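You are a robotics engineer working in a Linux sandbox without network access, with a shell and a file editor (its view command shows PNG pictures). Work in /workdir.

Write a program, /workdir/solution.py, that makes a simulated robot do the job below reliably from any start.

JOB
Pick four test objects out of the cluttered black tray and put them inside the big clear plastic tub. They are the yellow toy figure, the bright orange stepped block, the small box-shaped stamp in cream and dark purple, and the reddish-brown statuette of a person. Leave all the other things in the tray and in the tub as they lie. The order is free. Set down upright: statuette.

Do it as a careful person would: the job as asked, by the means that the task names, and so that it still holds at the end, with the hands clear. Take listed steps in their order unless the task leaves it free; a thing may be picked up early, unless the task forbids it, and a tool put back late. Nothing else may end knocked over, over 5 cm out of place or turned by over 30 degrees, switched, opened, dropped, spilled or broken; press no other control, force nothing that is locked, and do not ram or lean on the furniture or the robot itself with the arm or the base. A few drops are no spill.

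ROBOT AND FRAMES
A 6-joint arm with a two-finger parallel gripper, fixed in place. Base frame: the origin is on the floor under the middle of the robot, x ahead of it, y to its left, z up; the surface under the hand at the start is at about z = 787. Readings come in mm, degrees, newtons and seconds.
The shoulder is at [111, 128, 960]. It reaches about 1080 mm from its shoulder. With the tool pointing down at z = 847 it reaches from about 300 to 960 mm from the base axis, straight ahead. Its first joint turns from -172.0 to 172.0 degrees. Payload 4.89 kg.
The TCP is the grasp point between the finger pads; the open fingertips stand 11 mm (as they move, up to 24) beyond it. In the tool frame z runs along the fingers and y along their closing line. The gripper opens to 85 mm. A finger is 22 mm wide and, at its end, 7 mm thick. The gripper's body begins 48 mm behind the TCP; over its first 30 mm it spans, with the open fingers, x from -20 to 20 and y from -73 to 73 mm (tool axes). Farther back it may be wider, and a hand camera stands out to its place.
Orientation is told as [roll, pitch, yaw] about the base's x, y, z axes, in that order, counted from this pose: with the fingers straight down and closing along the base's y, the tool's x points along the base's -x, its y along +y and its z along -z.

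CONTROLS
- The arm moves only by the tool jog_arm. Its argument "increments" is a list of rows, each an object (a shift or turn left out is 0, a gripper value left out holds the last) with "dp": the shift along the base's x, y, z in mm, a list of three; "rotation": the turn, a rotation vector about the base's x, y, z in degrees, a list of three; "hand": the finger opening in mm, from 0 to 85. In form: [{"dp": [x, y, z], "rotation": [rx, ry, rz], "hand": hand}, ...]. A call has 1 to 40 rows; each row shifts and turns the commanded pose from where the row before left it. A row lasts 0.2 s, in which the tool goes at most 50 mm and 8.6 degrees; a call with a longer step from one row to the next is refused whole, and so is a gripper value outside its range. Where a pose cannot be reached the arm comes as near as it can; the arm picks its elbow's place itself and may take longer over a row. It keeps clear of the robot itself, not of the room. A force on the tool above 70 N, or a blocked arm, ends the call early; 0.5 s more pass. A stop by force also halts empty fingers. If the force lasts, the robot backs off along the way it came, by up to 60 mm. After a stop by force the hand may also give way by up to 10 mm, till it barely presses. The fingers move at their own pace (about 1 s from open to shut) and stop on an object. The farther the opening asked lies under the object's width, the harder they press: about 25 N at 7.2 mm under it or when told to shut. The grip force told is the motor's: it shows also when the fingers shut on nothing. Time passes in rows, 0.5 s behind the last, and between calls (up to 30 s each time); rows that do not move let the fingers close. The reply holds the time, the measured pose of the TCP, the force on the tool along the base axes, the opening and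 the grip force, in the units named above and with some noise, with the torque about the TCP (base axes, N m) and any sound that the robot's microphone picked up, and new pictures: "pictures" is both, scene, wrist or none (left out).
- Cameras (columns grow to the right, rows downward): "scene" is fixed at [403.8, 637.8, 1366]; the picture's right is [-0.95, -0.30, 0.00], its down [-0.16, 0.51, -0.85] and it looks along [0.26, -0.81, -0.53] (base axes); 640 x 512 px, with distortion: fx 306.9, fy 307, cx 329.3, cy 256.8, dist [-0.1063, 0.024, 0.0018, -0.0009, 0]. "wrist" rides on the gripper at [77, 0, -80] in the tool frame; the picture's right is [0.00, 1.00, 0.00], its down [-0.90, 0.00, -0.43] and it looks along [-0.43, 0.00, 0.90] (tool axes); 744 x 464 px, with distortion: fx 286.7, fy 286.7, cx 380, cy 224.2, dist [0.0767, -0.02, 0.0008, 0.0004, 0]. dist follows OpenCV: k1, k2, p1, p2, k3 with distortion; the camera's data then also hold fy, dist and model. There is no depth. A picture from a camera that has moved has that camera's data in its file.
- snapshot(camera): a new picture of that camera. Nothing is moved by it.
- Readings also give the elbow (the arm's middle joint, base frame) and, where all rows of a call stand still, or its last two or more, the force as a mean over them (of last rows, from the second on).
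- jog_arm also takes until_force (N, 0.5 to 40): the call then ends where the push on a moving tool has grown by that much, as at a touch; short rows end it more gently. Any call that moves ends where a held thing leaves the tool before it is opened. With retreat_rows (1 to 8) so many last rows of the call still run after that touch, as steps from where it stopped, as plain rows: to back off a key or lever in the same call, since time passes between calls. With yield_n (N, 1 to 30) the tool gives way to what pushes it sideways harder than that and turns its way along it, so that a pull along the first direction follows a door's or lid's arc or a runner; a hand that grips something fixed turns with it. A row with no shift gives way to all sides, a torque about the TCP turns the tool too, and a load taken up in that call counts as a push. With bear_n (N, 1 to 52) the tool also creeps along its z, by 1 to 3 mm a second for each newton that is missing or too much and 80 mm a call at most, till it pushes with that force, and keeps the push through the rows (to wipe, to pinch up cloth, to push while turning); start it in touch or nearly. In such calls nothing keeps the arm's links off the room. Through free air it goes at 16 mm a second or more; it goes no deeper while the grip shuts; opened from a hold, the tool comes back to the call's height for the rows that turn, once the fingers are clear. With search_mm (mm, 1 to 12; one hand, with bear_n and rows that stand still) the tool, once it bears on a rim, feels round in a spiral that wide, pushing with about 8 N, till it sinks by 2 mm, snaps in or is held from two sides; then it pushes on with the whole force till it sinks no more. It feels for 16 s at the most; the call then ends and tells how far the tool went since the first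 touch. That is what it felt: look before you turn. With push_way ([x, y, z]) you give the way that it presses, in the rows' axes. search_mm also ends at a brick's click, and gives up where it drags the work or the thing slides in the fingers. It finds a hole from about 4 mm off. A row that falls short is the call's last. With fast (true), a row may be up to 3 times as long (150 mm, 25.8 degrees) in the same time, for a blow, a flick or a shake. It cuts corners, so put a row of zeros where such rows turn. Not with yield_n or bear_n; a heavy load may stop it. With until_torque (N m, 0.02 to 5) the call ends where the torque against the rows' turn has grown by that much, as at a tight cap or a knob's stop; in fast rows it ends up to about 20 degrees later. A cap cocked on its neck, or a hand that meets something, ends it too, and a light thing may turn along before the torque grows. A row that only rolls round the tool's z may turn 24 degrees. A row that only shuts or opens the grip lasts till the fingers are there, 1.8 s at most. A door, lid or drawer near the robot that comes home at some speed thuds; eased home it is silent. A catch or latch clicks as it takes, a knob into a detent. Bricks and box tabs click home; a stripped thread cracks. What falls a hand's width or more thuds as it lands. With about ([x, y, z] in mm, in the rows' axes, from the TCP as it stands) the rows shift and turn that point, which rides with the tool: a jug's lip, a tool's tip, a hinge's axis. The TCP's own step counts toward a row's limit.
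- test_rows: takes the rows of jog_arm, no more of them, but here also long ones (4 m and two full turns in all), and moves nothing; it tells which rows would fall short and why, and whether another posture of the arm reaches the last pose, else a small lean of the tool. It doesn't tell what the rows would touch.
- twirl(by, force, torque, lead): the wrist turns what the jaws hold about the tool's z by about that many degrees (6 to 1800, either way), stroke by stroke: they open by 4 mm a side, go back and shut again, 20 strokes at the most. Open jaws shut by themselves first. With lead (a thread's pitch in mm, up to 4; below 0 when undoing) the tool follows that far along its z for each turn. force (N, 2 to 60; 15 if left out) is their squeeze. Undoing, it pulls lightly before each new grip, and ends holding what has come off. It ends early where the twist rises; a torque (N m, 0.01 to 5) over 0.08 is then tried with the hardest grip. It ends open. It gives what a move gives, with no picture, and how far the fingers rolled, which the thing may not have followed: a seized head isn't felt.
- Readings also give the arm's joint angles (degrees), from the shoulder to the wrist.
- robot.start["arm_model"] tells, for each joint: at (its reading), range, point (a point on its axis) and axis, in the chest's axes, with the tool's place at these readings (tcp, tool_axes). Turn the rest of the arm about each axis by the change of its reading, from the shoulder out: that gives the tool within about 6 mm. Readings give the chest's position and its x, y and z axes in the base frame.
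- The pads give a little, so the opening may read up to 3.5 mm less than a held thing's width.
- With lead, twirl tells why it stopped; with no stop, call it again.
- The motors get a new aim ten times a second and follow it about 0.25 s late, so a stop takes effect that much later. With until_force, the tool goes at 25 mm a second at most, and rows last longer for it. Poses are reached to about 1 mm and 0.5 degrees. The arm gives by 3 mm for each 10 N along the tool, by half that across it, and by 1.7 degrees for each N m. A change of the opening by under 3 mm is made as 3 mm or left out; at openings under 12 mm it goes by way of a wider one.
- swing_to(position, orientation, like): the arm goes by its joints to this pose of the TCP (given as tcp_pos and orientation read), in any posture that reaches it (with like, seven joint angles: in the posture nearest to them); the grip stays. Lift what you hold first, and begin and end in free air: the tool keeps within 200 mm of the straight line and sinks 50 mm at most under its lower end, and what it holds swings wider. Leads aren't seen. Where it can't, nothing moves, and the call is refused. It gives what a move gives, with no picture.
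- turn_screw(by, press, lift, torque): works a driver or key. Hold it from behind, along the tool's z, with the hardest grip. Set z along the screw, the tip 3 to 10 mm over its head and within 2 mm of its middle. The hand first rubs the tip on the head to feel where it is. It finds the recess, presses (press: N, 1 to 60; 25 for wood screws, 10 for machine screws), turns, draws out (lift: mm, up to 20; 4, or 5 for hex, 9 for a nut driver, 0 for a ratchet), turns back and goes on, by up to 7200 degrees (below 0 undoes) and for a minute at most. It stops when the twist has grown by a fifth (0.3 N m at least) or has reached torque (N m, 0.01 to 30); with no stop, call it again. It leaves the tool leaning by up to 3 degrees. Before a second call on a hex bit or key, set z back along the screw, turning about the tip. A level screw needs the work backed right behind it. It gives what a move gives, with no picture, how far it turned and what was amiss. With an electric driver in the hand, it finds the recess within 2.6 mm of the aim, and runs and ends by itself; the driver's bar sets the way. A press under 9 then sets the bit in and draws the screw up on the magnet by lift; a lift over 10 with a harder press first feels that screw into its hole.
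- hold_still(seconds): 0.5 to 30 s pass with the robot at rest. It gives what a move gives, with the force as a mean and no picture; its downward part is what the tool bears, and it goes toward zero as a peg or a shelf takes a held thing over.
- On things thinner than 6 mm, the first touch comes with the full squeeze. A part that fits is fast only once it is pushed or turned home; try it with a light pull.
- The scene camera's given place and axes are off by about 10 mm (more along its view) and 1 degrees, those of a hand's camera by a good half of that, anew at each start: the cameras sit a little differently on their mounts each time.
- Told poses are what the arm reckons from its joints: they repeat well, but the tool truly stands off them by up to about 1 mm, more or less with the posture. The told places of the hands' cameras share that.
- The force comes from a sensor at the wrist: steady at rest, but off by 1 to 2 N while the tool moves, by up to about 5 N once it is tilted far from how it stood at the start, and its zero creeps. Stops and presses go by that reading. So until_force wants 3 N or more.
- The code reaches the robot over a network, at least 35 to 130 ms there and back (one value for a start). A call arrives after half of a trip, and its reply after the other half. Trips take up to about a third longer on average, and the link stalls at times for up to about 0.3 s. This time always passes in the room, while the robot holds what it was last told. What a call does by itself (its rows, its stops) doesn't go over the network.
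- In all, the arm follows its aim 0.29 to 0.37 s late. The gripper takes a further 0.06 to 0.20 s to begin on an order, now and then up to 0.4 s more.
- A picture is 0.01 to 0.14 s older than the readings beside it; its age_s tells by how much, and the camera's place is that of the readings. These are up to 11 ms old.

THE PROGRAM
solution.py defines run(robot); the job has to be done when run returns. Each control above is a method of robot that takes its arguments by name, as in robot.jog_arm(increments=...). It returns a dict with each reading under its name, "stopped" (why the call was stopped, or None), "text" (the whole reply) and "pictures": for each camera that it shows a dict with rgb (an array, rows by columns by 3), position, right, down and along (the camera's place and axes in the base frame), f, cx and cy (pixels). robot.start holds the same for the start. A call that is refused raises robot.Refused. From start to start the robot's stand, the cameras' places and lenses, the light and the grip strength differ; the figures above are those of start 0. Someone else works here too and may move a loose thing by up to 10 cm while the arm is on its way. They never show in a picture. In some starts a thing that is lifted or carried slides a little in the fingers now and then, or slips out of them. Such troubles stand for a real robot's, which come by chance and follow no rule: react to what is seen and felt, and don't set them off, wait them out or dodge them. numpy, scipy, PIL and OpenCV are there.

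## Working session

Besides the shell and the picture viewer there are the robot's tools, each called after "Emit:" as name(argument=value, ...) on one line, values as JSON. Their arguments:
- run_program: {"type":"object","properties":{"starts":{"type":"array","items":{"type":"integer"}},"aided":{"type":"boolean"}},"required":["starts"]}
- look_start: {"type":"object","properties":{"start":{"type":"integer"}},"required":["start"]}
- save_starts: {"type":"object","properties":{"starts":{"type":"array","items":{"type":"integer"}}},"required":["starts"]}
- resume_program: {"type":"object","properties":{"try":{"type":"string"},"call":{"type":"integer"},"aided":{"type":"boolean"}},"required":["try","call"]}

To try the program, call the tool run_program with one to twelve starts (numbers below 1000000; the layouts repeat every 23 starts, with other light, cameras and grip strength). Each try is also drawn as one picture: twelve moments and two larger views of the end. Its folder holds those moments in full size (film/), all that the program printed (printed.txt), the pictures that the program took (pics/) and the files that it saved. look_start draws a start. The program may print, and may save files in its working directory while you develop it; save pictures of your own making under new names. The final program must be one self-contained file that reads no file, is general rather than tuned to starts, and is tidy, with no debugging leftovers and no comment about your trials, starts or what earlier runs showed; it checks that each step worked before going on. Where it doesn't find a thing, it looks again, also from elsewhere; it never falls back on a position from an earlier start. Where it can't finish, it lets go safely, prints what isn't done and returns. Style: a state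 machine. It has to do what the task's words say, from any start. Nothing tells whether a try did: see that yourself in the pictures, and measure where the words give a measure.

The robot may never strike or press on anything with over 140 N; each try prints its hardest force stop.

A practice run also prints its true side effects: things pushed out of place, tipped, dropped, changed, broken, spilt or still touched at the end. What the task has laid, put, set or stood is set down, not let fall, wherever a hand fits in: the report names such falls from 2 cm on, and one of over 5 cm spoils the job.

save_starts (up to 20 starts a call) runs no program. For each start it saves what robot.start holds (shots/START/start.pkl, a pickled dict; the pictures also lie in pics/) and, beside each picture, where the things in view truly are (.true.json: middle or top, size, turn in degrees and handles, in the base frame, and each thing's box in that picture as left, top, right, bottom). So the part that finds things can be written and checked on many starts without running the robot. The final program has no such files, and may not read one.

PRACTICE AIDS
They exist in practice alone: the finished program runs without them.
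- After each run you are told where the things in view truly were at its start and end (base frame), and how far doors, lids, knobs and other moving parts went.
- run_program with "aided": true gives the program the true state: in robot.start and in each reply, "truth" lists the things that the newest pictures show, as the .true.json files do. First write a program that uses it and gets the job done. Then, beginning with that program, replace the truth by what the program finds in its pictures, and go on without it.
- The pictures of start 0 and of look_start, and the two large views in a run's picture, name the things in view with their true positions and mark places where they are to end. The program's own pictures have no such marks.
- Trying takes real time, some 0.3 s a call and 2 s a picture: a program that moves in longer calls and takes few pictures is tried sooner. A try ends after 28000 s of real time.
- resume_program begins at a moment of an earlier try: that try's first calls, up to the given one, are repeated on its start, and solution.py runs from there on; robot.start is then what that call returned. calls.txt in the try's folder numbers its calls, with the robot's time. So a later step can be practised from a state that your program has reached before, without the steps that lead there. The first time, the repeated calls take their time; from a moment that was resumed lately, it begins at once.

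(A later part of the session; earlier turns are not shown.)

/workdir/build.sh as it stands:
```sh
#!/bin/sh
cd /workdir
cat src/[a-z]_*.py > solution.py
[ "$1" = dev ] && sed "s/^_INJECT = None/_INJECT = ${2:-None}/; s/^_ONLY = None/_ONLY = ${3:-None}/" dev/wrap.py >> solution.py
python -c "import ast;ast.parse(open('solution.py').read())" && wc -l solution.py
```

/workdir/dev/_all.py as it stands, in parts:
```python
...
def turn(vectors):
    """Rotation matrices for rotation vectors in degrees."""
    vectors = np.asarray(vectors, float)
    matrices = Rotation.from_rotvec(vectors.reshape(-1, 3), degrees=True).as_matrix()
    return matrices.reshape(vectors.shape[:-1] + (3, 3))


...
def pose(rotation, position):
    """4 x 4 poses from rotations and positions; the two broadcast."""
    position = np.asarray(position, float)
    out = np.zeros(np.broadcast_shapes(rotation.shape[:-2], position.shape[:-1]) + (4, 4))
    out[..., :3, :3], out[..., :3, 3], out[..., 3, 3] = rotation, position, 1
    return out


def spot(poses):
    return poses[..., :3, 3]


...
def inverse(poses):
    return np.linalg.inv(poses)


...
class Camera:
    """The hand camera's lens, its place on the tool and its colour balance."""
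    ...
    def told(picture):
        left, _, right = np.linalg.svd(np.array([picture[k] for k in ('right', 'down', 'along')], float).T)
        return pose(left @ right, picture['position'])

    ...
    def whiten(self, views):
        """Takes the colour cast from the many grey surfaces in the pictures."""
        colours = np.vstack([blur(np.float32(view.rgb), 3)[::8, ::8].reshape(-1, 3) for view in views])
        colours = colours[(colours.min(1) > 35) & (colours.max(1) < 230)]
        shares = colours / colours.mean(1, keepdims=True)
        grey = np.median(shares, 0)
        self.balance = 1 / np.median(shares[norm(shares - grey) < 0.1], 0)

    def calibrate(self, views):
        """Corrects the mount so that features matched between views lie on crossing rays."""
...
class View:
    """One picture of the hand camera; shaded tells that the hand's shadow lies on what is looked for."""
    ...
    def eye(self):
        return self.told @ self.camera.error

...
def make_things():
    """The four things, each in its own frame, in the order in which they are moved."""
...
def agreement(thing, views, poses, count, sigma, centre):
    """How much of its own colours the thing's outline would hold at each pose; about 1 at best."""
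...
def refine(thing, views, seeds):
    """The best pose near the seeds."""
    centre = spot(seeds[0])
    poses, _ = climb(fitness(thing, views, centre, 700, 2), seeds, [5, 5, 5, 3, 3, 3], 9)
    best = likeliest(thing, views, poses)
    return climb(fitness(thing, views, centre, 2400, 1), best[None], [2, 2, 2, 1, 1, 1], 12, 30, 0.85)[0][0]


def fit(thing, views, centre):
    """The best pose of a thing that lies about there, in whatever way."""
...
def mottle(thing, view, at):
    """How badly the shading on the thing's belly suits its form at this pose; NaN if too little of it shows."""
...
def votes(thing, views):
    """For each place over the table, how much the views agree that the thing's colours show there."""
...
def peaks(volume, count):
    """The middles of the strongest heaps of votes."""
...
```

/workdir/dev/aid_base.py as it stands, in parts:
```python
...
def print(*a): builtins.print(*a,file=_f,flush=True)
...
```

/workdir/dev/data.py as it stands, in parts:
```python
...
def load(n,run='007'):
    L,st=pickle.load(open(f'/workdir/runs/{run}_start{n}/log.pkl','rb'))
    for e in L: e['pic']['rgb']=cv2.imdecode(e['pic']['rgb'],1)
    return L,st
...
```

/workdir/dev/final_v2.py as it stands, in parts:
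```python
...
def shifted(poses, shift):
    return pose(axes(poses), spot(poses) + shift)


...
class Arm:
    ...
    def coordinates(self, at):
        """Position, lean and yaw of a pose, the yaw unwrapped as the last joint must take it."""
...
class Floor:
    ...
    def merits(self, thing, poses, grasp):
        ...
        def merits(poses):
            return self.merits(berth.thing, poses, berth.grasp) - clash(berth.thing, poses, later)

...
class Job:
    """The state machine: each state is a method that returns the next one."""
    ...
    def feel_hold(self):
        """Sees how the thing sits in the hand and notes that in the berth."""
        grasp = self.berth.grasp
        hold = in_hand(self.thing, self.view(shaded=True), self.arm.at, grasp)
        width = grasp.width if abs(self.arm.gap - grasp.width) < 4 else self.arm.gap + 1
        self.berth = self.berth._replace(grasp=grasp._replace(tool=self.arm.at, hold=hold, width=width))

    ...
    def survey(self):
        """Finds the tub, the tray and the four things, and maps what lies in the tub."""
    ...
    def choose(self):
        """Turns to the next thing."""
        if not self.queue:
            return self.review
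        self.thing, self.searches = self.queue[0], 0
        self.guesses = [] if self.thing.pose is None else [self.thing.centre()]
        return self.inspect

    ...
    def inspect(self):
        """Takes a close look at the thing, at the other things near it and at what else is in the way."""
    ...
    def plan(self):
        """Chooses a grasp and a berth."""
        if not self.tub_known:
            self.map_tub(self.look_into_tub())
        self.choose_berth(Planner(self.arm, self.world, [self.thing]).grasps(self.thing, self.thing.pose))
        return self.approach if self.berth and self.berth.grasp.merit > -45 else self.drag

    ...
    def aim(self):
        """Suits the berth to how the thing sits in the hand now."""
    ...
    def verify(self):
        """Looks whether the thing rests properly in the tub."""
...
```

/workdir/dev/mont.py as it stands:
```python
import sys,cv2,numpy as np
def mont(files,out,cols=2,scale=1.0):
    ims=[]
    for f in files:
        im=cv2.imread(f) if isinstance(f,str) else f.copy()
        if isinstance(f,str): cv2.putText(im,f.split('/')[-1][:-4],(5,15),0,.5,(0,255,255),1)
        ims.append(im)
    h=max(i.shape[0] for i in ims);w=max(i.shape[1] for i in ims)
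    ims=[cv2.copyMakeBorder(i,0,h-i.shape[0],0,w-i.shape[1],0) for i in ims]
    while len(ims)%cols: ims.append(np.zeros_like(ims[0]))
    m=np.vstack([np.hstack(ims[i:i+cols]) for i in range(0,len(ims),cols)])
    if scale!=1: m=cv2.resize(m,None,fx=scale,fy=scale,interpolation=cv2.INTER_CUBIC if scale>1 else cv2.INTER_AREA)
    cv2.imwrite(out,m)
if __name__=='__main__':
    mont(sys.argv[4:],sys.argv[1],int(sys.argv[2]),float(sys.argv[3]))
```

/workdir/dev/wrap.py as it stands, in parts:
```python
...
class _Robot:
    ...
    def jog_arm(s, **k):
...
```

Emit:
resume_program(try="021_start1002", call=53, aided=true)

```text
start 1002: the program ran to its end; ended at 270 s after 9 calls; force stops 0; side effects: none; picture: runs/022_start1002/film.png
truly, at the start (base frame, mm): toy figure middle [718.0, 135.0, 824.0], turned -93.0 degrees; printed step block middle [697.0, 55.0, 840.0], turned -94.0 degrees; self-inking stamp middle [691.0, 4.0, 821.0], turned 89.0 degrees; printed statuette middle [883.0, 294.0, 846.0], turned -90.0 degrees; stamp grip middle [706.0, 3.0, 820.0], slid to -0.0 (shut 0.0, open 11.0); round tape measure middle [768.0, 91.0, 815.0], turned -90.0 degrees
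truly, at the end (base frame, mm): toy figure middle [923.0, -432.0, 811.0], turned -111.0 degrees; clear tub top [890.0, -320.0, 790.0], turned -90.0 degrees; printed step block middle [677.0, -422.0, 828.0], turned 117.0 degrees; self-inking stamp middle [691.0, 4.0, 821.0], turned 89.0 degrees; printed statuette middle [883.0, 294.0, 846.0], turned -90.0 degrees; storage tub middle [880.0, -326.0, 854.0], turned -90.0 degrees; project box lid middle [872.0, -291.0, 838.0], turned -68.0 degrees; project box middle [871.0, -289.0, 814.0], turned -68.0 degrees; teether pack middle [782.0, -285.0, 835.0], turned -68.0 degrees; pin bracket middle [952.0, -216.0, 816.0], turned -78.0 degrees; printed ramp middle [838.0, -182.0, 815.0], turned -87.0 degrees; pipe connector middle [817.0, -20.0, 828.0], turned -90.0 degrees
truly, parts that move: stamp grip slides from 0 (shut) to 11 (open) mm: -0 at the start, -0 to -0 on the way, -0 at the end
start 254.7 [916.0, -428.0, 818.6] [-0.3, -16.1, -21.2] F [0.0, -0.2, 0.2] M [0.04, 0.06, 0.01] gap 82.5 0.0 None [([932.0, -434.0, 812.0], -111.0, 0)]
clock: 254.7
tcp_pos: [916.0, -428.0, 818.6]
orientation: [-0.3, -16.1, -21.2]
contact_force: [0.0, -0.2, 0.2]
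mean force: [-0.11, -0.4, 0.38]
moment: [0.04, 0.06, 0.01]
finger_gap: 82.5
grip_force: 0.0
joint angles: [-35.6, 70.3, 0.0, 31.5, 117.4, 86.3, -13.8]
elbow: [390.0, -227.0, 1103.9]
joints allow a turn about the tool's z of: [180.0, -160.0]
chest position: [-0.0, 0.0, 960.0]
chest axes: [[1.0, 0.0, 0.0], [0.0, 1.0, 0.0], [0.0, 0.0, 1.0]]
still 256.1 [916.0, -428.0, 818.6] [-0.3, -16.1, -21.2] F [-0.1, -0.5, 0.2] M [0.09, 0.05, 0.04] gap 82.5 0.1 None [([932.0, -434.0, 812.0], -111.0, 0)]
back 257.6 [913.0, -427.3, 828.8] [-0.3, -16.1, -21.2] F [0.0, -0.1, -0.4] M [0.03, 0.03, -0.02] gap 82.5 0.2 None [([929.0, -434.0, 823.0], -111.0, 0)]
back 259.2 [910.3, -425.9, 839.7] [-0.3, -16.1, -21.2] F [-0.2, -0.1, -1.0] M [0.02, -0.03, -0.01] gap 82.5 0.0 None [([927.0, -432.0, 833.0], -111.0, 0)]
back 260.7 [907.4, -424.7, 849.8] [-0.3, -16.1, -21.2] F [0.3, -0.1, -0.4] M [0.03, 0.09, -0.02] gap 82.5 0.0 None [([924.0, -431.0, 843.0], -111.0, 0)]
back 262.3 [904.4, -423.9, 861.0] [-0.3, -16.1, -21.2] F [0.1, 0.0, -0.6] M [0.02, 0.06, -0.01] gap 82.5 0.1 None [([921.0, -430.0, 855.0], -111.0, 0)]
up 263.8 [904.5, -423.7, 880.4] [-0.3, -16.1, -21.2] F [0.1, -0.2, -0.7] M [0.02, 0.05, -0.02] gap 82.5 0.1 None [([921.0, -430.0, 874.0], -111.0, 0)]
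gap 72 265.8 [904.5, -423.7, 880.3] [-0.3, -16.1, -21.2] F [0.3, 0.0, 0.2] M [0.0, 0.09, -0.04] gap 72.5 0.1 None [([923.0, -432.0, 811.0], -111.0, 0)]
gap 68 267.5 [904.5, -423.6, 880.3] [-0.3, -16.1, -21.2] F [0.3, -0.3, 0.2] M [0.03, 0.09, -0.01] gap 68.5 0.0 None [([923.0, -432.0, 811.0], -111.0, 0)]
gap 64 269.5 [904.5, -423.6, 880.3] [-0.3, -16.0, -21.2] F [0.4, 0.0, 0.2] M [0.01, 0.11, -0.04] gap 64.5 0.1 None [([923.0, -432.0, 811.0], -111.0, 0)]
```

```bash
cd /workdir && cat > solution.py <<'E'
import numpy as np
from scipy.spatial.transform import Rotation as R
def show(tag, r):
    t = [(np.round(x['centre']).tolist(), x['yaw'], x['tilt']) for x in r.get('truth', []) if 'toy figure' in x['name']]
    print(tag, r['tcp_pos'], 'gap', r['finger_gap'], r['grip_force'], r.get('stopped'), t)
def run(robot):
    r = robot.jog_arm(increments=[{}]*3, pictures='wrist'); show('still', r)
    z = R.from_euler('xyz', r['orientation'], degrees=True).apply([0, 0, -1.0])
    g0 = r['finger_gap']
    for d in (3, 7, 4, 9, 6, 12):
        r = robot.jog_arm(increments=[{'hand': min(85, g0 + d)}] + [{}]*2, pictures='wrist'); show(f'open {d}', r)
        r = robot.jog_arm(increments=[{'dp': (-9 * z).tolist()}] * 2 + [{}]*2, pictures='wrist'); show('   back', r)
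        r = robot.jog_arm(increments=[{'dp': (3 * z).tolist()}] * 6, until_force=4)
        if r['stopped']: show('   down', r); break
E
```

```text
(no output)
```

Emit:
resume_program(try="021_start1002", call=52, aided=true)

```text
start 1002: the program ran to its end; ended at 284 s after 19 calls; force stops 0; side effects: yellow figure is still touched; picture: runs/023_start1002/film.png
truly, at the start (base frame, mm): toy figure middle [718.0, 135.0, 824.0], turned -93.0 degrees; printed step block middle [697.0, 55.0, 840.0], turned -94.0 degrees; self-inking stamp middle [691.0, 4.0, 821.0], turned 89.0 degrees; printed statuette middle [883.0, 294.0, 846.0], turned -90.0 degrees; stamp grip middle [706.0, 3.0, 820.0], slid to -0.0 (shut 0.0, open 11.0); round tape measure middle [768.0, 91.0, 815.0], turned -90.0 degrees
truly, at the end (base frame, mm): toy figure middle [932.0, -434.0, 811.0], turned -111.0 degrees; clear tub top [890.0, -320.0, 790.0], turned -90.0 degrees; printed step block middle [677.0, -422.0, 828.0], turned 117.0 degrees; self-inking stamp middle [691.0, 4.0, 821.0], turned 89.0 degrees; printed statuette middle [883.0, 294.0, 846.0], turned -90.0 degrees; storage tub middle [880.0, -326.0, 854.0], turned -90.0 degrees; project box middle [871.0, -289.0, 814.0], turned -68.0 degrees; project box lid middle [872.0, -291.0, 838.0], turned -68.0 degrees; teether pack middle [782.0, -285.0, 835.0], turned -68.0 degrees; pin bracket middle [952.0, -216.0, 816.0], turned -78.0 degrees; printed ramp middle [838.0, -182.0, 815.0], turned -87.0 degrees; pipe connector middle [817.0, -20.0, 828.0], turned -90.0 degrees
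truly, parts that move: stamp grip slides from 0 (shut) to 11 (open) mm: -0 at the start, -0 to -0 on the way, -0 at the end
still [916.0, -428.0, 818.8] gap 70.0 35.0 None [([933.0, -435.0, 811.0], -111.0, 0)]
open 3 [916.0, -428.0, 818.8] gap 73.5 0.0 None [([933.0, -435.0, 811.0], -111.0, 0)]
   back [911.2, -426.5, 835.7] gap 73.5 0.0 None [([933.0, -435.0, 811.0], -111.0, 0)]
open 7 [916.2, -428.6, 818.4] gap 77.5 0.1 None [([933.0, -435.0, 811.0], -111.0, 0)]
   back [911.2, -426.3, 835.2] gap 77.5 0.0 None [([933.0, -435.0, 811.0], -111.0, 0)]
open 4 [916.1, -428.4, 817.6] gap 74.5 0.0 None [([933.0, -435.0, 811.0], -111.0, 0)]
   back [911.7, -426.8, 835.6] gap 74.5 0.1 None [([933.0, -435.0, 811.0], -111.0, 0)]
open 9 [916.2, -428.5, 817.7] gap 79.2 0.0 None [([932.0, -435.0, 811.0], -111.0, 0)]
   back [912.0, -426.9, 834.8] gap 79.2 0.1 None [([928.0, -433.0, 828.0], -111.0, 0)]
open 6 [916.2, -428.7, 817.4] gap 76.5 0.0 None [([933.0, -435.0, 811.0], -111.0, 0)]
   back [911.9, -427.0, 834.9] gap 76.5 0.0 None [([933.0, -435.0, 811.0], -111.0, 0)]
open 12 [917.5, -428.4, 817.6] gap 82.0 0.2 None [([933.0, -434.0, 812.0], -111.0, 0)]
   back [912.3, -427.1, 834.7] gap 82.0 0.1 None [([928.0, -433.0, 829.0], -111.0, 0)]
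```

```bash
cd /workdir && cp dev/final_v2.py solution.py && python - <<'E'
from PIL import Image, ImageDraw
import glob,os
fs=sorted(glob.glob('runs/021_start1002/pics/*_wrist.png'))
fs=[f for f in fs if 197<=int(os.path.basename(f)[:3])<=318]
print(len(fs))
W,H=248,155
cols=8
im=Image.new('RGB',(W*cols,H*((len(fs)+cols-1)//cols)))
for i,f in enumerate(fs):
    p=Image.open(f).convert('RGB').resize((W,H),Image.LANCZOS); ImageDraw.Draw(p).text((3,3),os.path.basename(f)[:3],fill=(255,0,0))
    im.paste(p,(i%cols*W,i//cols*H))
im.save('/tmp/m1.png'); print(im.size)
E
```

```text
63
(1984, 1240)
```

View /tmp/m1.png

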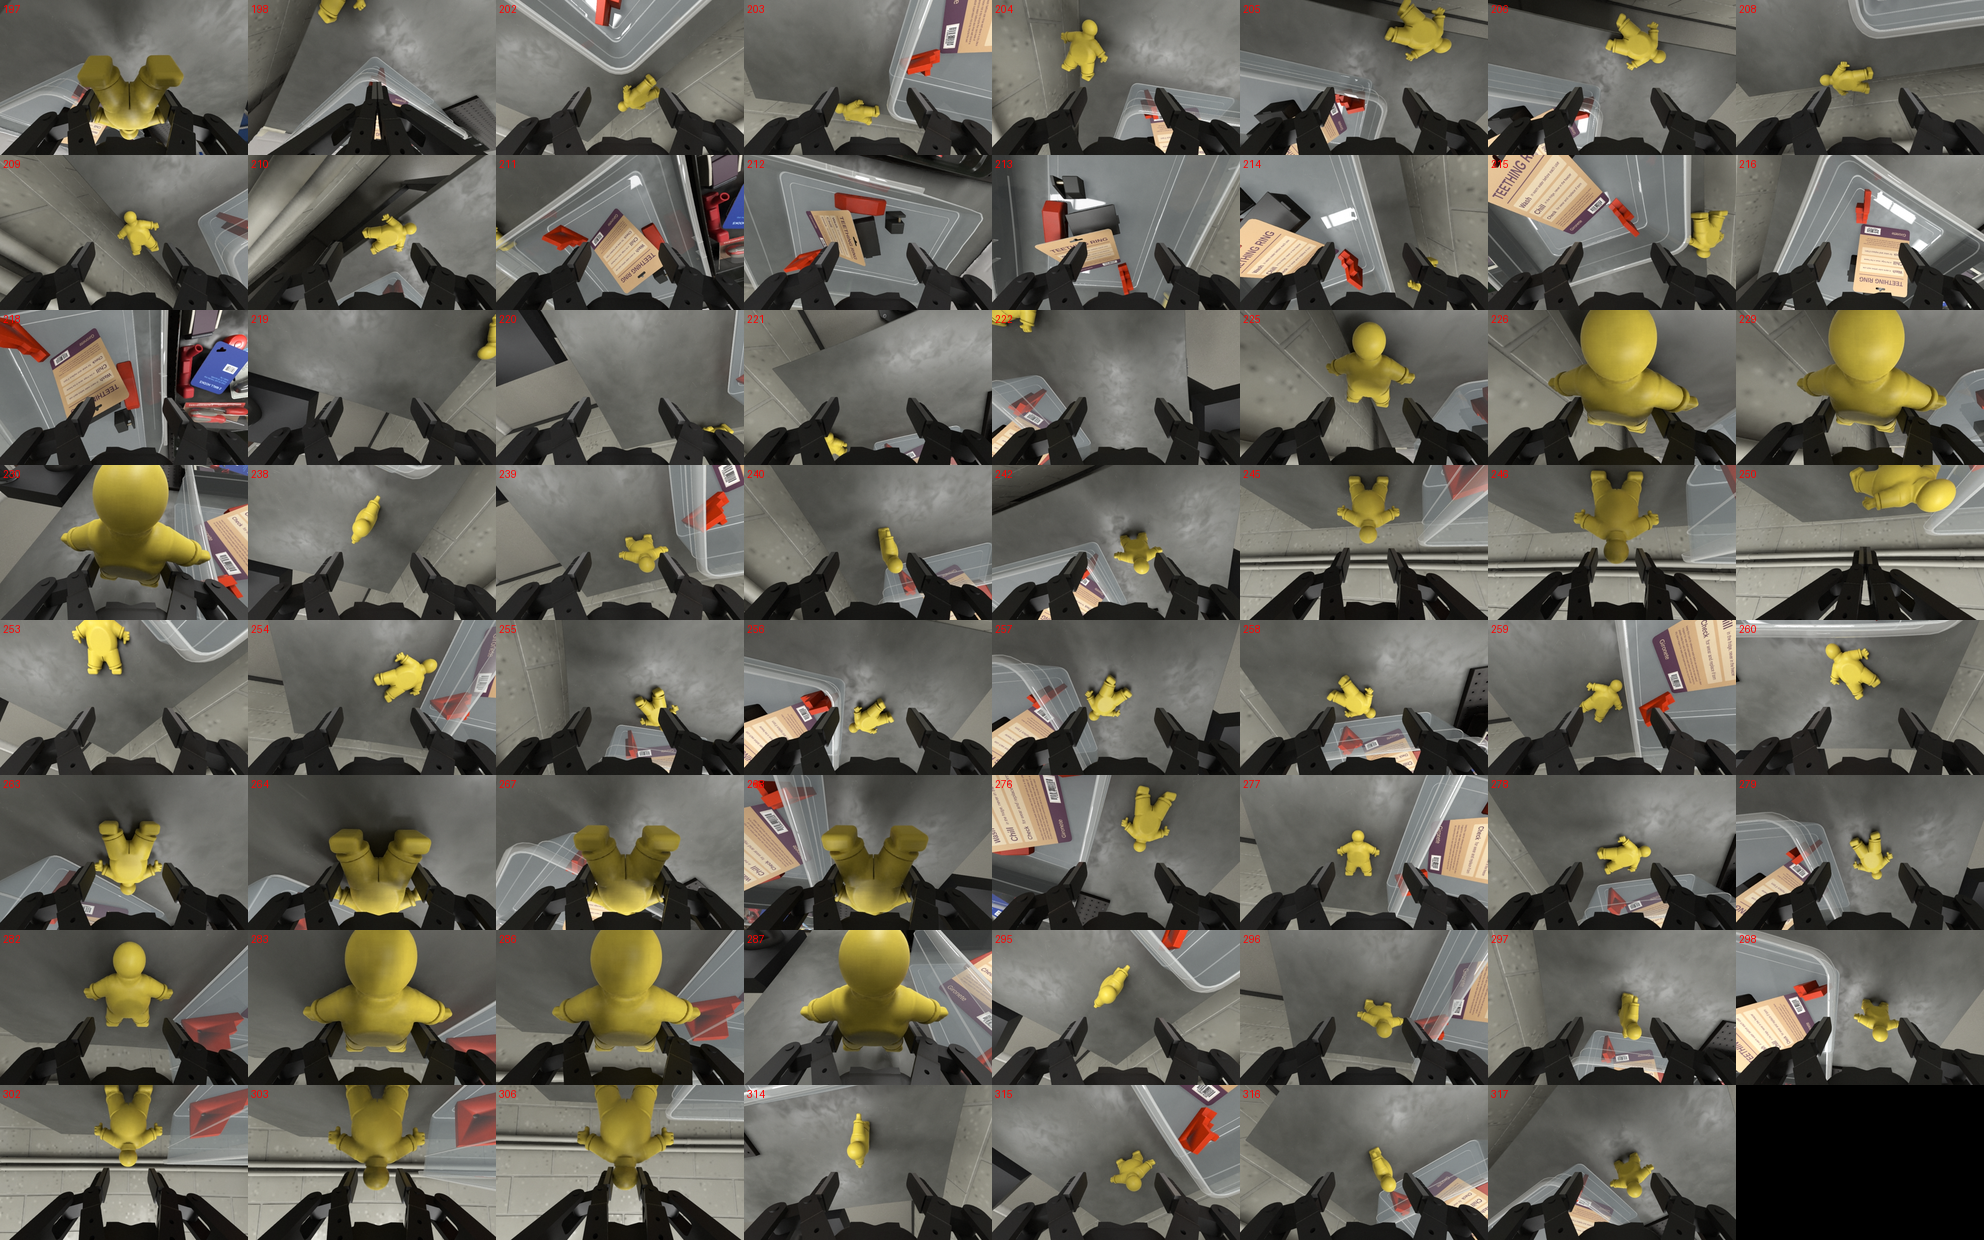

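```bash
cd /workdir && cat runs/021_start1002/pics/078_wrist.json; echo; cat dev/rp.py; ls dev; cat dev/ed.py; cat dev/lg.sh
```

```text
{"position": [880.0, -547.7, 1077.5], "right": [-0.8423, -0.5164, -0.1543], "down": [-0.5354, 0.8344, 0.1304], "along": [0.0614, 0.1925, -0.9794], "f": 286.7, "cx": 380.0, "cy": 224.2, "fy": 286.7, "dist": [0.0767, -0.02, 0.0008, 0.0004, 0], "model": "radial", "age_s": 0.052}
"replay helper: views of a finished try by call number"
from data import *
import glob,re
class Try:
    def __init__(s,name):
        s.dir=f'/workdir/runs/{name}';s.R=pickle.load(open(s.dir+'/replies.pkl','rb'))
        s.w=pickle.load(open(sorted(glob.glob(s.dir+'/w*.pkl'))[0],'rb'))
        s.files=dict(zip([k for k in range(len(s.R)) if s.has(k)],sorted(glob.glob(s.dir+'/pics/*_wrist.png'))))
        assert len(s.files)==sum(s.has(k) for k in range(len(s.R)))==len(glob.glob(s.dir+'/pics/*_wrist.png'))
        s.cam=Camera(s.pic(0),s.tool(0));s.cam.error=s.w['error'];s.cam.balance=s.w['balance']
        s.log=open(s.dir+'/log.txt').read().split('\n')
    def tool(s,k):
        r=s.R[k][1];return pose(Rotation.from_euler('xyz',r['orientation'],degrees=True).as_matrix()@DOWN,r['tcp_pos'])
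    def has(s,k): return 'wrist' in s.R[k][1]['pictures']
    def pic(s,k):
        p=dict(s.R[k][1]['pictures']['wrist']);p['rgb']=cv2.imread(s.files[k])[...,::-1].copy();return p
    def view(s,k,shaded=False):
        v=View(s.cam,s.pic(k),s.R[k][1]['finger_gap'],shaded);v.at=s.tool(k);return v
    def truth(s,k,i):
        for t in s.R[k][1].get('truth',[]):
            if t['name']==NAMES[i]: return t
    def world(s,k):
        f=max((int(re.search(r'w(\d+).pkl',f).group(1)),f) for f in glob.glob(s.dir+'/w*.pkl') if int(re.search(r'w(\d+).pkl',f).group(1))<=k)[1]
        return pickle.load(open(f,'rb'))
V3.pkl
V6.pkl
_all.py
aid1.py
aid2.py
aid3.py
aid_base.py
c1.py
c2.py
cal0.npy
cal1.npy
cal13.npy
cal15.npy
cal17.npy
cal19.npy
cal21.npy
cal3.npy
cal4.npy
cal7.npy
cal9.npy
cams.py
col1.py
colours.pkl
data.py
ed.py
fallback_v1.py
final_v2.py
fit2.py
fit3.py
fitm.py
hull.py
lg.sh
lib0.py
mont.py
o1.txt
o2.txt
ov.py
ovw0.png
ovw1.png
ovw2.png
pin_crea.pkl
pin_oran.pkl
pin_redd.pkl
pin_yell.pkl
rp.py
setup.py
survey.py
sweep0.py
t.png
t.py
t0.png
t1.png
t2.png
t3.py
t4.py
tb1.py
tf1.py
th1.py
things.pkl
toyfit.pkl
toyrays.pkl
tp1.py
tp2.py
tp4.py
tray1.py
trayM.npy
tub1.py
tub2.py
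tubM.npy
wrap.py
def sub(p,*pairs):
    p='/workdir/'+p;s=open(p).read()
    for a,b in pairs:
        assert s.count(a)==1,(p,a,s.count(a))
        s=s.replace(a,b)
    open(p,'w').write(s)
def cut(p,a,b,new):
    "replace from marker a up to marker b"
    p='/workdir/'+p;s=open(p).read();assert s.count(a)==1,(a,s.count(a))
    i=s.index(a);j=len(s) if b is None else s.index(b,i)
    open(p,'w').write(s[:i]+new+s[j:])
#!/bin/sh
# compact log: lg.sh run from_call to_call
python - "$@" <<'PY'
import sys,re
L=open(f'/workdir/runs/{sys.argv[1]}/log.txt').read().split('\n');a,b=int(sys.argv[2]),int(sys.argv[3]);on=False;fits=len(sys.argv)>4
for l in L:
    m=re.match(r'(\w+) +(.*?) ?call (\d+) t ([\d.]+) cpu \d+ mem \d+ (.*)',l)
    if m:
        on=a<=int(m.group(3))<=b
        if m.group(1) in('choose','lift','grip','carry','release','approach'): continue
        l=f'{m.group(1)} {m.group(2)[-5:]} {m.group(3)} {m.group(5)}'
    if ' fit ' in l and not fits: continue
    if 'displacement 0.0' in l: continue
    l=re.sub(r'stopped in row \d+: the (force on the tool changed.*?|held thing left.*?) \[',lambda m:m.group(1)[:5]+' [',l)
    l=re.sub(r'(?<=\d)\.0?(?=[ \],)])','',l);l=re.sub(r'(-?\d+)\.\d(?=[ \],)])',r'\1',l);l=re.sub(r' +',' ',l).replace('[ ','[').replace(' ]',']').replace(', ',' ').replace('-0 ','0 ')
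    if on: print(l)
PY
```

```bash
cd /workdir/dev && cat data.py | head -30; cat > un.py <<'E'
"views of an unaided try without a log"
from data import *
import json,glob,os
class Un:
    def __init__(s,name):
        s.dir=f'/workdir/runs/{name}/pics'
        s.ns=[int(os.path.basename(f)[:3]) for f in sorted(glob.glob(s.dir+'/*_wrist.png'))]
        p=s.pic(0); eye=Camera.told(p)
        mount=pose(np.array([[0,1,0],[-.903,0,-.43],[-.43,0,.903]]).T,[77,0,-80])
        s.cam=Camera(p,eye@inverse(mount))
        v=[s.view(k) for k in s.ns[:14]]
        s.cam.whiten(v[:7]); s.cam.calibrate(v)
    def pic(s,k):
        p=json.load(open(f'{s.dir}/{k:03d}_wrist.json')); p['rgb']=cv2.imread(f'{s.dir}/{k:03d}_wrist.png')[...,::-1].copy(); return p
    def view(s,k,gap=85,shaded=False): return View(s.cam,s.pic(k),gap,shaded)
E
cat > ts1.py <<'E'
from un import *
u=Un('021_start1002'); toy=make_things()[1]
sets=[(49,51,52,53),(78,79,80,81),(79,80,81,83),(104,105,107,108),(124,125,126,128),(147,148,149,151),(167,168,169,171),(187,188,189,190),(206,208,209,210),(238,239,240,242),(257,258,259,260),(276,277,278,279),(295,296,297,298),(314,315,316,317)]
res=[]
for ks in sets:
    views=[u.view(k) for k in ks]
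    pk=peaks(votes(toy,views),1)[0]; at=fit(toy,views,pk)
    twins=np.array([at, refine(toy, views, (at @ pose(turn([180, 0, 0]), np.zeros(3)))[None])])
    if twins[0][2,2]<twins[1][2,2]: twins=twins[::-1]
    c=np.array([[mottle(toy,v,t) for t in twins] for v in views])
    print(ks,spot(twins[0]).round(),'z',twins[0][:3,2].round(2),'up-down',(c[:,0]-c[:,1]).round(2),np.nansum(c[:,0]-c[:,1]).round(2),c[:,0].round(1), agreement(toy,views,twins,2400,1,spot(at)).round(2))
    res.append((ks,twins))
pickle.dump(res,open('/tmp/ts1.pkl','wb'))
E
python ts1.py
```

```text
import sys,pickle;sys.path.insert(0,'/workdir/src')
import numpy as np,cv2
np.set_printoptions(precision=2,suppress=True,linewidth=170)
from mont import mont
STARTS=[0,1,3,4,7,9,13,15,17,19,21]
def load(n,run='007'):
    L,st=pickle.load(open(f'/workdir/runs/{run}_start{n}/log.pkl','rb'))
    for e in L: e['pic']['rgb']=cv2.imdecode(e['pic']['rgb'],1)
    return L,st
import glob,types
def module(*extra):
    src=''.join(open(f).read() for f in sorted(glob.glob('/workdir/src/[a-z]_*.py')))
    open('/workdir/dev/_all.py','w').write(src)
    import importlib,_all;return importlib.reload(_all)
S=module();globals().update({k:v for k,v in vars(S).items() if not k.startswith('__')})
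SHIFT={n:np.array([50,0,0] if n in(0,3,6,9,23) else [0,-50,0] if n in (1,4,7,10,12,24) else [0,0,0.]) for n in range(30)}
def views(n,cal=True):
    import os
    L,st=load(n);cam=Camera(L[0]['pic'],L[0]['at']);V=[]
    for e in L:
        v=View(cam,e['pic'],e['gap']);v.tag=e['tag'];v.at=e['at'];V.append(v)
    f=f'/workdir/dev/cal{n}.npy'
    if cal:
        if not os.path.exists(f): cam.calibrate(V[:19]);np.save(f,cam.error)
        cam.error=np.load(f)
    if hasattr(cam,'whiten'): cam.whiten(V[:7])
    return V,L[-1]['T'],st
def vec(T): return np.r_[turn_vector(axes(T)),spot(T)]
NAMES=['printed step block','toy figure','self-inking stamp','printed statuette']
def things():
(49, 51, 52, 53) [717. 136. 826.] z [0.   0.01 1.  ] up-down [-0.26  0.18 -0.71 -0.46] -1.25 [-4.  -4.3 -4.1 -3.9] [1.09 1.08]
(78, 79, 80, 81) [ 957. -441.  812.] z [0. 0. 1.] up-down [-0.39 -0.51 -0.48 -0.52] -1.9 [-4.  -4.  -4.3 -4.3] [1.08 1.06]
(79, 80, 81, 83) [ 957. -441.  812.] z [0. 0. 1.] up-down [-0.51 -0.47 -0.52 -0.2 ] -1.7 [-4.  -4.3 -4.3 -3.5] [1.09 1.08]
(104, 105, 107, 108) [ 519. -415.  860.] z [ 0.33 -0.94  0.08] up-down [  nan   nan   nan -0.18] -0.18 [ nan  nan  nan -3.2] [0.72 0.73]
(124, 125, 126, 128) [ 520. -415.  860.] z [ 0.29 -0.96  0.07] up-down [ nan 0.08  nan 0.25] 0.33 [ nan -3.7  nan -3.1] [0.71 0.72]
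(147, 148, 149, 151) [ 487. -459.  809.] z [-0. -0.  1.] up-down [-0.14 -0.   -0.48 -0.41] -1.04 [-3.7 -3.9 -4.  -3.9] [1.14 1.13]
(167, 168, 169, 171) [ 491. -450.  809.] z [-0.  0.  1.] up-down [-0.49 -0.66 -0.68 -0.3 ] -2.12 [-3.9 -4.2 -4.2 -3.9] [1.14 1.13]
(187, 188, 189, 190) [ 489. -453.  810.] z [-0.01 -0.    1.  ] up-down [-0.25 -0.52 -0.55 -0.32] -1.63 [-3.7 -4.1 -4.  -3.8] [1.15 1.13]
(206, 208, 209, 210) [ 535. -631.  813.] z [ 0.05 -0.14  0.99] up-down [0.56 0.39 0.33 0.35] 1.63 [-3.  -3.3 -3.3 -3. ] [1.12 1.1 ]
(238, 239, 240, 242) [ 496. -449.  860.] z [-0.17 -0.98  0.08] up-down [  nan -0.02   nan  0.42] 0.41 [ nan -3.7  nan -3.6] [0.69 0.71]
(257, 258, 259, 260) [ 526. -372.  813.] z [-0.04 -0.03  1.  ] up-down [0.48 0.29 0.39 0.53] 1.69 [-3.4 -3.7 -3.6 -3.4] [1.13 1.13]
(276, 277, 278, 279) [ 494. -365.  813.] z [ 0.01 -0.04  1.  ] up-down [0.43 0.51 0.56 0.33] 1.83 [-3.3 -3.5 -3.5 -3.6] [1.14 1.14]
(295, 296, 297, 298) [ 492. -393.  860.] z [ 0.01 -1.    0.08] up-down [ nan 0.06  nan 0.  ] 0.07 [ nan -3.7  nan -3.3] [0.72 0.73]
(314, 315, 316, 317) [ 493. -386.  860.] z [-0.19 -0.98  0.07] up-down [ nan 0.01  nan 0.59] 0.61 [ nan -4.   nan -3.4] [0.71 0.72]
```

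```bash
cd /workdir && ./build.sh dev
```

```text
1961 solution.py
```

Emit:
run_program(starts=[1002], aided=true)

```text
start 1002: the program ran to its end; ended at 509 s after 124 calls; force stops 0; side effects: none; picture: runs/024_start1002/film.png
truly, at the start (base frame, mm): toy figure middle [718.0, 135.0, 824.0], turned -93.0 degrees; printed step block middle [697.0, 55.0, 840.0], turned -94.0 degrees; self-inking stamp middle [691.0, 4.0, 821.0], turned 89.0 degrees; printed statuette middle [883.0, 294.0, 846.0], turned -90.0 degrees; stamp grip middle [706.0, 3.0, 820.0], slid to -0.0 (shut 0.0, open 11.0); round tape measure middle [768.0, 91.0, 815.0], turned -90.0 degrees
truly, at the end (base frame, mm): toy figure middle [684.0, -435.0, 811.0], turned 133.0 degrees; printed step block middle [793.0, -434.0, 828.0], turned -160.0 degrees; self-inking stamp middle [664.0, -338.0, 808.0], turned -75.0 degrees; printed statuette middle [659.0, -186.0, 834.0], turned -175.0 degrees; round tape measure middle [768.0, 91.0, 815.0], turned -90.0 degrees; pipe connector middle [817.0, -20.0, 828.0], turned -90.0 degrees; wall hook pack middle [820.0, 49.0, 821.0], turned -119.0 degrees; picking tray middle [850.0, 141.0, 831.0], turned -90.0 degrees; dish brush middle [831.0, 202.0, 841.0], turned -71.0 degrees; magnet pack middle [803.0, 204.0, 809.0], turned -70.0 degrees
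truly, parts that move: stamp grip slides from 0 (shut) to 11 (open) mm: -0 at the start, -0 to -0 on the way, -0 at the end
surv insp set_ veri insp reco insp set_ veri insp set_ veri insp set_ veri revi fini
```

```bash
cd /workdir && cp dev/final_v2.py solution.py && sed -n 150,268p src/e_world.py && cd dev && cat > ts2.py <<'E'
from un import *
import types
u=Un.__new__(Un); u.dir='/workdir/runs/021_start1002/pics'
R=pickle.load(open('/workdir/runs/024_start1002/replies.pkl','rb')); st=dict(R[0][1]); st['pictures']={'wrist':u.pic(0)}
job=Job(types.SimpleNamespace(start=st)); u.cam=job.camera
def at(k): job.arm.at=Camera.told(u.pic(k))@inverse(job.camera.told_mount)
def V(*ks):
    at(ks[-1]); return [u.view(k) for k in ks]
job.overview=lambda v: V(1,3,4,6,7,9); job.look_into_tub=lambda: V(10,12,13,15,16,17,19)
job.survey(); job.choose()
def show(tag):
    b=job.berth
    if b is None: print(tag,'no berth'); return
    g=b.grasp; print(tag,f'grasp {g.merit:.0f}',job.arm.coordinates(g.tool).round(),'hold',vec(g.hold).round(),f'w {g.width:.0f} berth {b.merit:.0f}',job.arm.coordinates(b.pose@g.hold).round(),'z',job.floor.z,flush=True)
def insp(*ks):
    job.look_round=lambda *a: V(*ks); print('inspect',job.inspect().__name__,vec(job.thing.pose).round())
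def ver(place,*ks):
    job.thing.pose=shifted(job.thing.pose,np.array(place)-spot(job.thing.pose)); job.look_round=lambda *a: V(*ks); print('verify',job.verify().__name__)
insp(20,22,23,25); ver([677,-422,828],44,45,46,48); job.choose(); insp(49,51,52,53)
job.guesses=[np.array([933,-435,811.])]; insp(79,80,81,83)
job.table_known=True
pickle.dump(None,open('/tmp/x','wb'))
def grab(k0,k1,gap):
    job.holding=False; job.plan(); show('plan'); at(k0); g=job.berth.grasp
    print('   real tool',job.arm.coordinates(job.arm.at).round())
    job.berth=job.berth._replace(grasp=g._replace(tool=job.arm.at,hold=inverse(job.thing.pose)@job.arm.at)); job.holding=True
    at(k1); job.arm.gap=gap; job.view=lambda shaded=False: u.view(k1,gap,shaded); job.still_holds=lambda: True
    e=job.berth; job.feel_hold(); print('   hold before',vec(e.grasp.hold).round(1),'after',vec(job.berth.grasp.hold).round(1),'merit',job.floor.merits(job.thing,job.berth.pose[None],job.berth.grasp)); job.berth=e
    print('   ',job.aim().__name__); show('aim'); job.holding=False
grab(86,90,29)
for ks,k0,k1 in [((147,148,149,151),154,157),((167,168,169,171),174,177),((187,188,189,190),194,197)]:
    job.guesses=[np.array([490,-455,811.])]; insp(*ks); grab(k0,k1,70)
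E
python ts2.py
```

```text
    heights = np.where(sharp, heights, plain)
    around = np.lib.stride_tricks.sliding_window_view(np.pad(heights, 2), (5, 5))
    return heights * ((np.abs(around - heights[..., None, None]) < 7).sum((2, 3)) >= 10)


def hull(views, things, flat, floor):
    """Heights up to which something may stand over the cells, from where the views see the bare floor.
    The floor has the commonest look at the given points; glare and thin lines pass for floor too."""
    levels = floor[0, 2] + np.arange(2, 125, 5)
    bare, seen = np.zeros((2,) + flat.shape[:2] + levels.shape, np.float32)
    for view in views:
        image, free = cv2.medianBlur(view.layer(balanced), 5), clear_of(view, things)
        colours = view.sample(image, floor)[view.sample(free, floor) > 0.99]
        colours = colours[np.ptp(colours, axis=1) < 0.18 * colours.max(1)]
        if len(colours) > 50:
            ratio = (image + 6) / (np.median(colours, 0) + 6)
            brightness = ratio.mean(2)
            leeway = (0.06 + 0.08 * band(brightness, 1.3, 99, 0.3)) * brightness
            like = (brightness > 0.8) & (np.ptp(ratio, axis=2) < leeway)
            like = cv2.morphologyEx(np.float32(like), cv2.MORPH_CLOSE, np.ones((3, 3)))
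            both = np.dstack([like * free, free])
            for k, z in enumerate(levels):
                sample = view.sample(both, at_level(flat, z))
                bare[..., k] += sample[..., 0]
                seen[..., k] += sample[..., 1]
    heights = np.where(bare > np.clip(0.3 * seen, 0.5, 1.7), 0, levels + 3).max(2)
    open_floor = bare[..., 0] > np.maximum(0.65 * seen[..., 0], 1.7)
    return cv2.morphologyEx(np.float32(heights * ~open_floor), cv2.MORPH_OPEN, np.ones((3, 3)))


def cells(points):
    index = np.rint((points[..., :2] - MAP[0, 0]) / CELL).astype(int)
    return index[..., 0].clip(0, MAP.shape[0] - 1), index[..., 1].clip(0, MAP.shape[1] - 1)


def window(points, margin):
    """The part of the map round these points."""
    points = np.reshape(points, (-1, np.shape(points)[-1]))[:, :2]
    low, high = cells(points.min(0) - margin), cells(points.max(0) + margin)
    return slice(low[0], high[0] + 1), slice(low[1], high[1] + 1)


def disc(radius):
    return cv2.getStructuringElement(cv2.MORPH_ELLIPSE, (2 * round(radius / CELL) + 1,) * 2)


def tops(points):
    """The points as heights on the map."""
    heights = np.zeros(MAP.shape[:2], np.float32)
    np.maximum.at(heights, cells(points), points[:, 2])
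    return heights


class Space:
    """How far a point is, sideways, from anything that reaches up to its height; negative inside."""

    def __init__(self, heights, part):
        heights, self.corner = heights[part], np.r_[MAP[part][0, 0], TABLE - 4]
        levels = np.arange(TABLE - 4, max(heights.max(), TABLE) + 6, CELL)
        self.values = np.zeros(heights.shape + levels.shape, np.int8)
        for k, z in enumerate(levels):
            taken = np.uint8(heights > z - 2)
            outside, inside = (CELL * cv2.distanceTransform(mask, cv2.DIST_L2, 5).clip(0, 30)
                               for mask in (1 - taken, taken))
            self.values[..., k] = np.where(taken, -np.minimum(inside - 1, heights - z + 3), outside - 1)

    def __call__(self, points):
        index = np.moveaxis(np.rint((points - self.corner) / CELL).astype(np.int32), -1, 0)
        return self.values.take(np.ravel_multi_index(index, self.values.shape, mode='clip'))


class World:
    """Heights of all that the hand has to keep off."""

    def __init__(self):
        self.tub, self.tray = make_bins()
        self.things = make_things()
        self.clutter, self.contents = np.zeros((2,) + MAP.shape[:2], np.float32)

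    def placed_things(self, gone=()):
        return [thing for thing in self.things if thing.pose is not None and thing not in gone]

    def ground(self):
        return np.maximum(np.maximum(self.tub.heights, self.tray.heights), TABLE)

    def known(self, gone=()):
        skins = [placed(thing.pose, thing.skin) for thing in self.placed_things(gone)]
        return tops(np.vstack([np.zeros((0, 3))] + skins))

    def firm(self, gone=()):
        """The walls and the known things."""
        return np.maximum(self.ground(), self.known(gone))

    def loose(self):
        """The other things, as far as the pictures tell."""
        return np.maximum(self.clutter, self.contents)

    def sense_clutter(self, views, middle):
        part = window(middle, 120)
        walls = ((self.tub.heights > 0) & (self.tub.depth < 4)) | ((self.tray.heights > 0) & (self.tray.depth < 0))
        unknown = 1 - cv2.dilate(np.uint8(walls | (self.known() > 0)), disc(4))
        heights = relief(views, self.placed_things(), MAP[part]) * unknown[part]
        self.clutter[part] = heights * (heights > self.ground()[part] + 6)

    def sense_floor(self, views, area, z):
        """Maps what stands on a plain floor at height z; where the known things screen it, nothing is added."""
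        part, things = window(MAP[area], 0), self.placed_things()
        heights = np.zeros_like(self.contents)
        heights[part] = hull(views, things, MAP[part], at_level(MAP[area][::15], z))
        screened = cv2.dilate(np.uint8(self.known() > 0), disc(30)) > 0
        heights = np.where(screened, np.minimum(heights, self.contents), heights)
        heights = cv2.morphologyEx(heights * area, cv2.MORPH_CLOSE, disc(10))
        if heights.any():
            part = window(MAP[heights > 0], 10)
            surface = relief(views[:6], things, MAP[part])
            surface = cv2.dilate(cv2.morphologyEx(np.float32(surface), cv2.MORPH_CLOSE, disc(12)), disc(4))
            broad = cv2.morphologyEx(np.uint8(surface > 0), cv2.MORPH_OPEN, disc(24)) > 0
            heights[part][broad] = np.minimum(heights[part], surface + 5)[broad]
        self.contents[area], self.clutter[area] = heights[area], 0
inspect plan [  0.  -0.  -5. 697.  55. 840.]
verify choose
inspect plan [  0.   0.  -3. 718. 136. 824.]
inspect plan [   0.    0.  159.  957. -441.  811.]
plan grasp -22 [ 899. -419.  820.   -5.  -14. -201.] hold [  -0. -165.   -0.   62.    0.    9.] w 31 berth -29 [ 844. -431.  820.   -0.  -15. -181.] z 790.0
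   real tool [ 901. -419.  820.   -6.  -14. -201.]
   hold before [   0.7 -165.    -0.5   59.7   -0.5    9.5] after [   1.4 -151.2   -0.8   61.1   -0.5   12.5] merit [-inf]
    carry
aim grasp -22 [ 901. -419.  899.   -6.  -14. -201.] hold [   1. -151.   -1.   61.   -0.   13.] w 31 berth -38 [ 838. -429.  824.    1.  -29. -175.] z 790.0
inspect plan [   0.   -0.   60.  488. -459.  808.]
plan grasp 5 [ 476. -478.  808.   13.   -8.   60.] hold [  0. 165.   0. -22.  -0.  -0.] w 73 berth -13 [ 916. -427.  811.   -6.  -14.  -23.] z 790.0
   real tool [ 477. -479.  808.   13.   -8.   60.]
   hold before [  0.  165.1  -0.1 -23.1  -0.9  -0.4] after [  0.7 166.7   1.1 -23.7  -0.4  -1.5] merit [-inf]
    carry
aim grasp 5 [ 477. -479.  954.   13.   -8.   59.] hold [  1. 167.   1. -24.  -0.  -1.] w 73 berth -14 [ 909. -429.  810.   -4.  -13.  -23.] z 790.0
inspect plan [   0.   -0.   60.  491. -450.  808.]
plan grasp 5 [ 480. -469.  808.   13.   -8.   60.] hold [  0. 165.   0. -22.  -0.  -0.] w 73 berth -13 [ 916. -427.  811.   -6.  -14.  -23.] z 790.0
   real tool [ 480. -469.  807.   13.   -7.   60.]
   hold before [ -0.4 165.    0.3 -22.2   0.2  -0.7] after [ -0.4 165.    0.3 -22.2   0.2  -0.7] merit [-12.95]
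    carry
aim grasp 5 [ 481. -469.  956.   13.   -7.   60.] hold [ -0. 165.   0. -22.   0.  -1.] w 73 berth -13 [ 916. -427.  810.   -6.  -14.  -23.] z 790.0
inspect plan [   0.   -0.   59.  490. -453.  808.]
plan grasp 5 [ 478. -472.  808.   13.   -8.   59.] hold [  0. 165.   0. -22.  -0.  -0.] w 73 berth -13 [ 916. -427.  811.   -6.  -14.  -23.] z 790.0
   real tool [ 479. -473.  808.   13.   -8.   59.]
   hold before [  0.  165.1   0.1 -23.2  -0.8  -0.3] after [  0.7 166.6   1.3 -23.7  -0.2  -1.3] merit [-inf]
    carry
aim grasp 5 [ 478. -473.  957.   13.   -8.   59.] hold [  1. 167.   1. -24.  -0.  -1.] w 73 berth -14 [ 909. -430.  810.   -4.  -13.  -23.] z 790.0
```

```bash
cd /workdir/dev && cat > ts3.py <<'E'
exec(open('ts2.py').read().split('job.overview=')[0])
for k in [57,58,61,64,85,86,90,94,112,113,116,132,133,136,139,143,153,154,157,163,173,174,177,183,193,194,197,198,225,226,229,230,245,246,250,263,264,267,268,282,283,286,287,302,303,306,321,322,325,326,334]:
    at(k); print(k,job.arm.coordinates(job.arm.at).round(), end=' | ')
E
python ts3.py; sed -n '83,182p' ../runs/021_start1002/calls.txt | awk '{printf "%s:%s ", $1,$2}'
```

```text
57 [680. 137. 881.  -1. -15.  -3.] | 58 [695. 137. 827.  -1. -15.  -3.] | 61 [695. 137. 931.  -1. -15.  -3.] | 64 [ 916. -425.  892.   -5.  -14.  -21.] | 85 [ 889. -414.  873.   -5.  -14. -202.] | 86 [ 901. -419.  820.   -6.  -14. -201.] | 90 [ 901. -419.  899.   -6.  -14. -201.] | 94 [ 519. -413. 1086.  -54.  -20.  -69.] | 112 [ 502. -362.  949.  -57.  -19.  -71.] | 113 [ 517. -407.  922.  -57.  -20.  -71.] | 116 [ 517. -407. 1089.  -57.  -20.  -71.] | 132 [ 505. -362.  949.  -58.  -17.  -74.] | 133 [ 519. -406.  921.  -58.  -17.  -74.] | 136 [ 519. -406. 1088.  -58.  -17.  -74.] | 139 [ 518. -408. 1010.    0.   -0.   60.]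 | 143 [ 517. -407.  868.    0.    1.   60.] | 153 [ 470. -491.  860.   13.   -8.   59.] | 154 [ 477. -479.  808.   13.   -8.   60.] | 157 [ 477. -479.  954.   13.   -8.   59.] | 163 [ 480. -470.  805.   -0.    0.   59.] | 173 [ 473. -483.  861.   13.   -8.   60.] | 174 [ 480. -469.  807.   13.   -7.   60.] | 177 [ 481. -469.  956.   13.   -7.   60.] | 183 [ 480. -468.  807.    0.   -0.   60.] | 193 [ 472. -485.  861.   13.   -8.   59.] | 194 [ 479. -473.  808.   13.   -8.   59.] | 197 [ 478. -473.  957.   13.   -8.   59.] | 198 [ 582. -507.  976.    9.   -9.   40.] | 225 [ 536. -631.  859.   -6.  -23.  -16.] | 226 [ 558. -637.  808.   -7.  -23.  -16.] | 229 [ 558. -637.  862.   -6.  -23.  -16.] | 230 [ 495. -449.  939.   54.   12.  -78.] | 245 [ 504. -402.  969.  -44.    8. -100.] | 246 [ 498. -440.  930.  -44.    7.  -99.] | 250 [ 498. -440.  980.  -44.    7.  -99.] | 263 [ 505. -391.  863.    4.   -4.   41.] | 264 [ 510. -387.  807.    4.   -5.   41.] | 267 [ 509. -388.  963.    4.   -5.   41.] | 268 [ 498. -384.  954.    7.    1.   99.] | 282 [ 495. -365.  859.  -23.   -4.  -81.] | 283 [ 498. -387.  808.  -23.   -4.  -81.] | 286 [ 499. -386.  883.  -23.   -4.  -81.] | 287 [ 492. -390.  883.   59.    1.  -91.] | 302 [ 493. -335.  950.  -60.   -0.  -90.] | 303 [ 493. -384.  922.  -60.   -1.  -89.] | 306 [ 493. -383. 1065.  -60.   -1.  -89.] | 321 [ 505. -330.  949.  -59.   11. -101.] | 322 [ 496. -376.  921.  -59.   12. -101.] | 325 [ 496. -376. 1067.  -59.   12. -101.] | 326 [ 925. -414.  973.   16.  -28. -150.] | 334 [ 878. -478.  971.  -10.  -18. -200.] | 83:369.5 84:373.5 85:390.3 86:391.9 87:393.2 88:396.7 89:398.9 90:400.2 91:403.0 92:416.5 93:420.2 94:422.2 95:423.1 96:424.6 97:426.2 98:434.2 99:437.2 100:441.3 101:445.3 102:466.3 103:469.1 104:470.4 105:474.0 106:476.2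 107:477.6 108:480.5 109:505.6 110:508.0 111:510.0 112:512.0 113:514.7 114:515.8 115:518.1 116:519.7 117:520.9 118:523.8 119:529.9 120:533.3 121:537.4 122:551.2 123:553.1 124:556.8 125:559.0 126:560.4 127:562.9 128:567.6 129:569.7 130:572.6 131:573.5 132:574.6 133:576.9 134:578.5 135:579.7 136:582.6 137:590.2 138:593.9 139:597.7 140:610.1 141:611.4 142:615.4 143:617.6 144:619.0 145:621.5 146:626.8 147:628.7 148:631.6 149:632.6 150:633.7 151:635.6 152:637.1 153:638.4 154:641.3 155:648.4 156:651.8 157:655.8 158:669.5 159:671.2 160:675.0 161:677.0 162:678.4 163:680.9 164:683.6 165:684.5 166:685.4 167:686.6 168:693.2 169:696.4 170:700.5 171:704.5 172:709.3 173:716.5 174:719.7 175:723.8 176:731.7 177:734.7 178:738.8 179:741.2 180:743.4 181:751.5 182:754.1 
```

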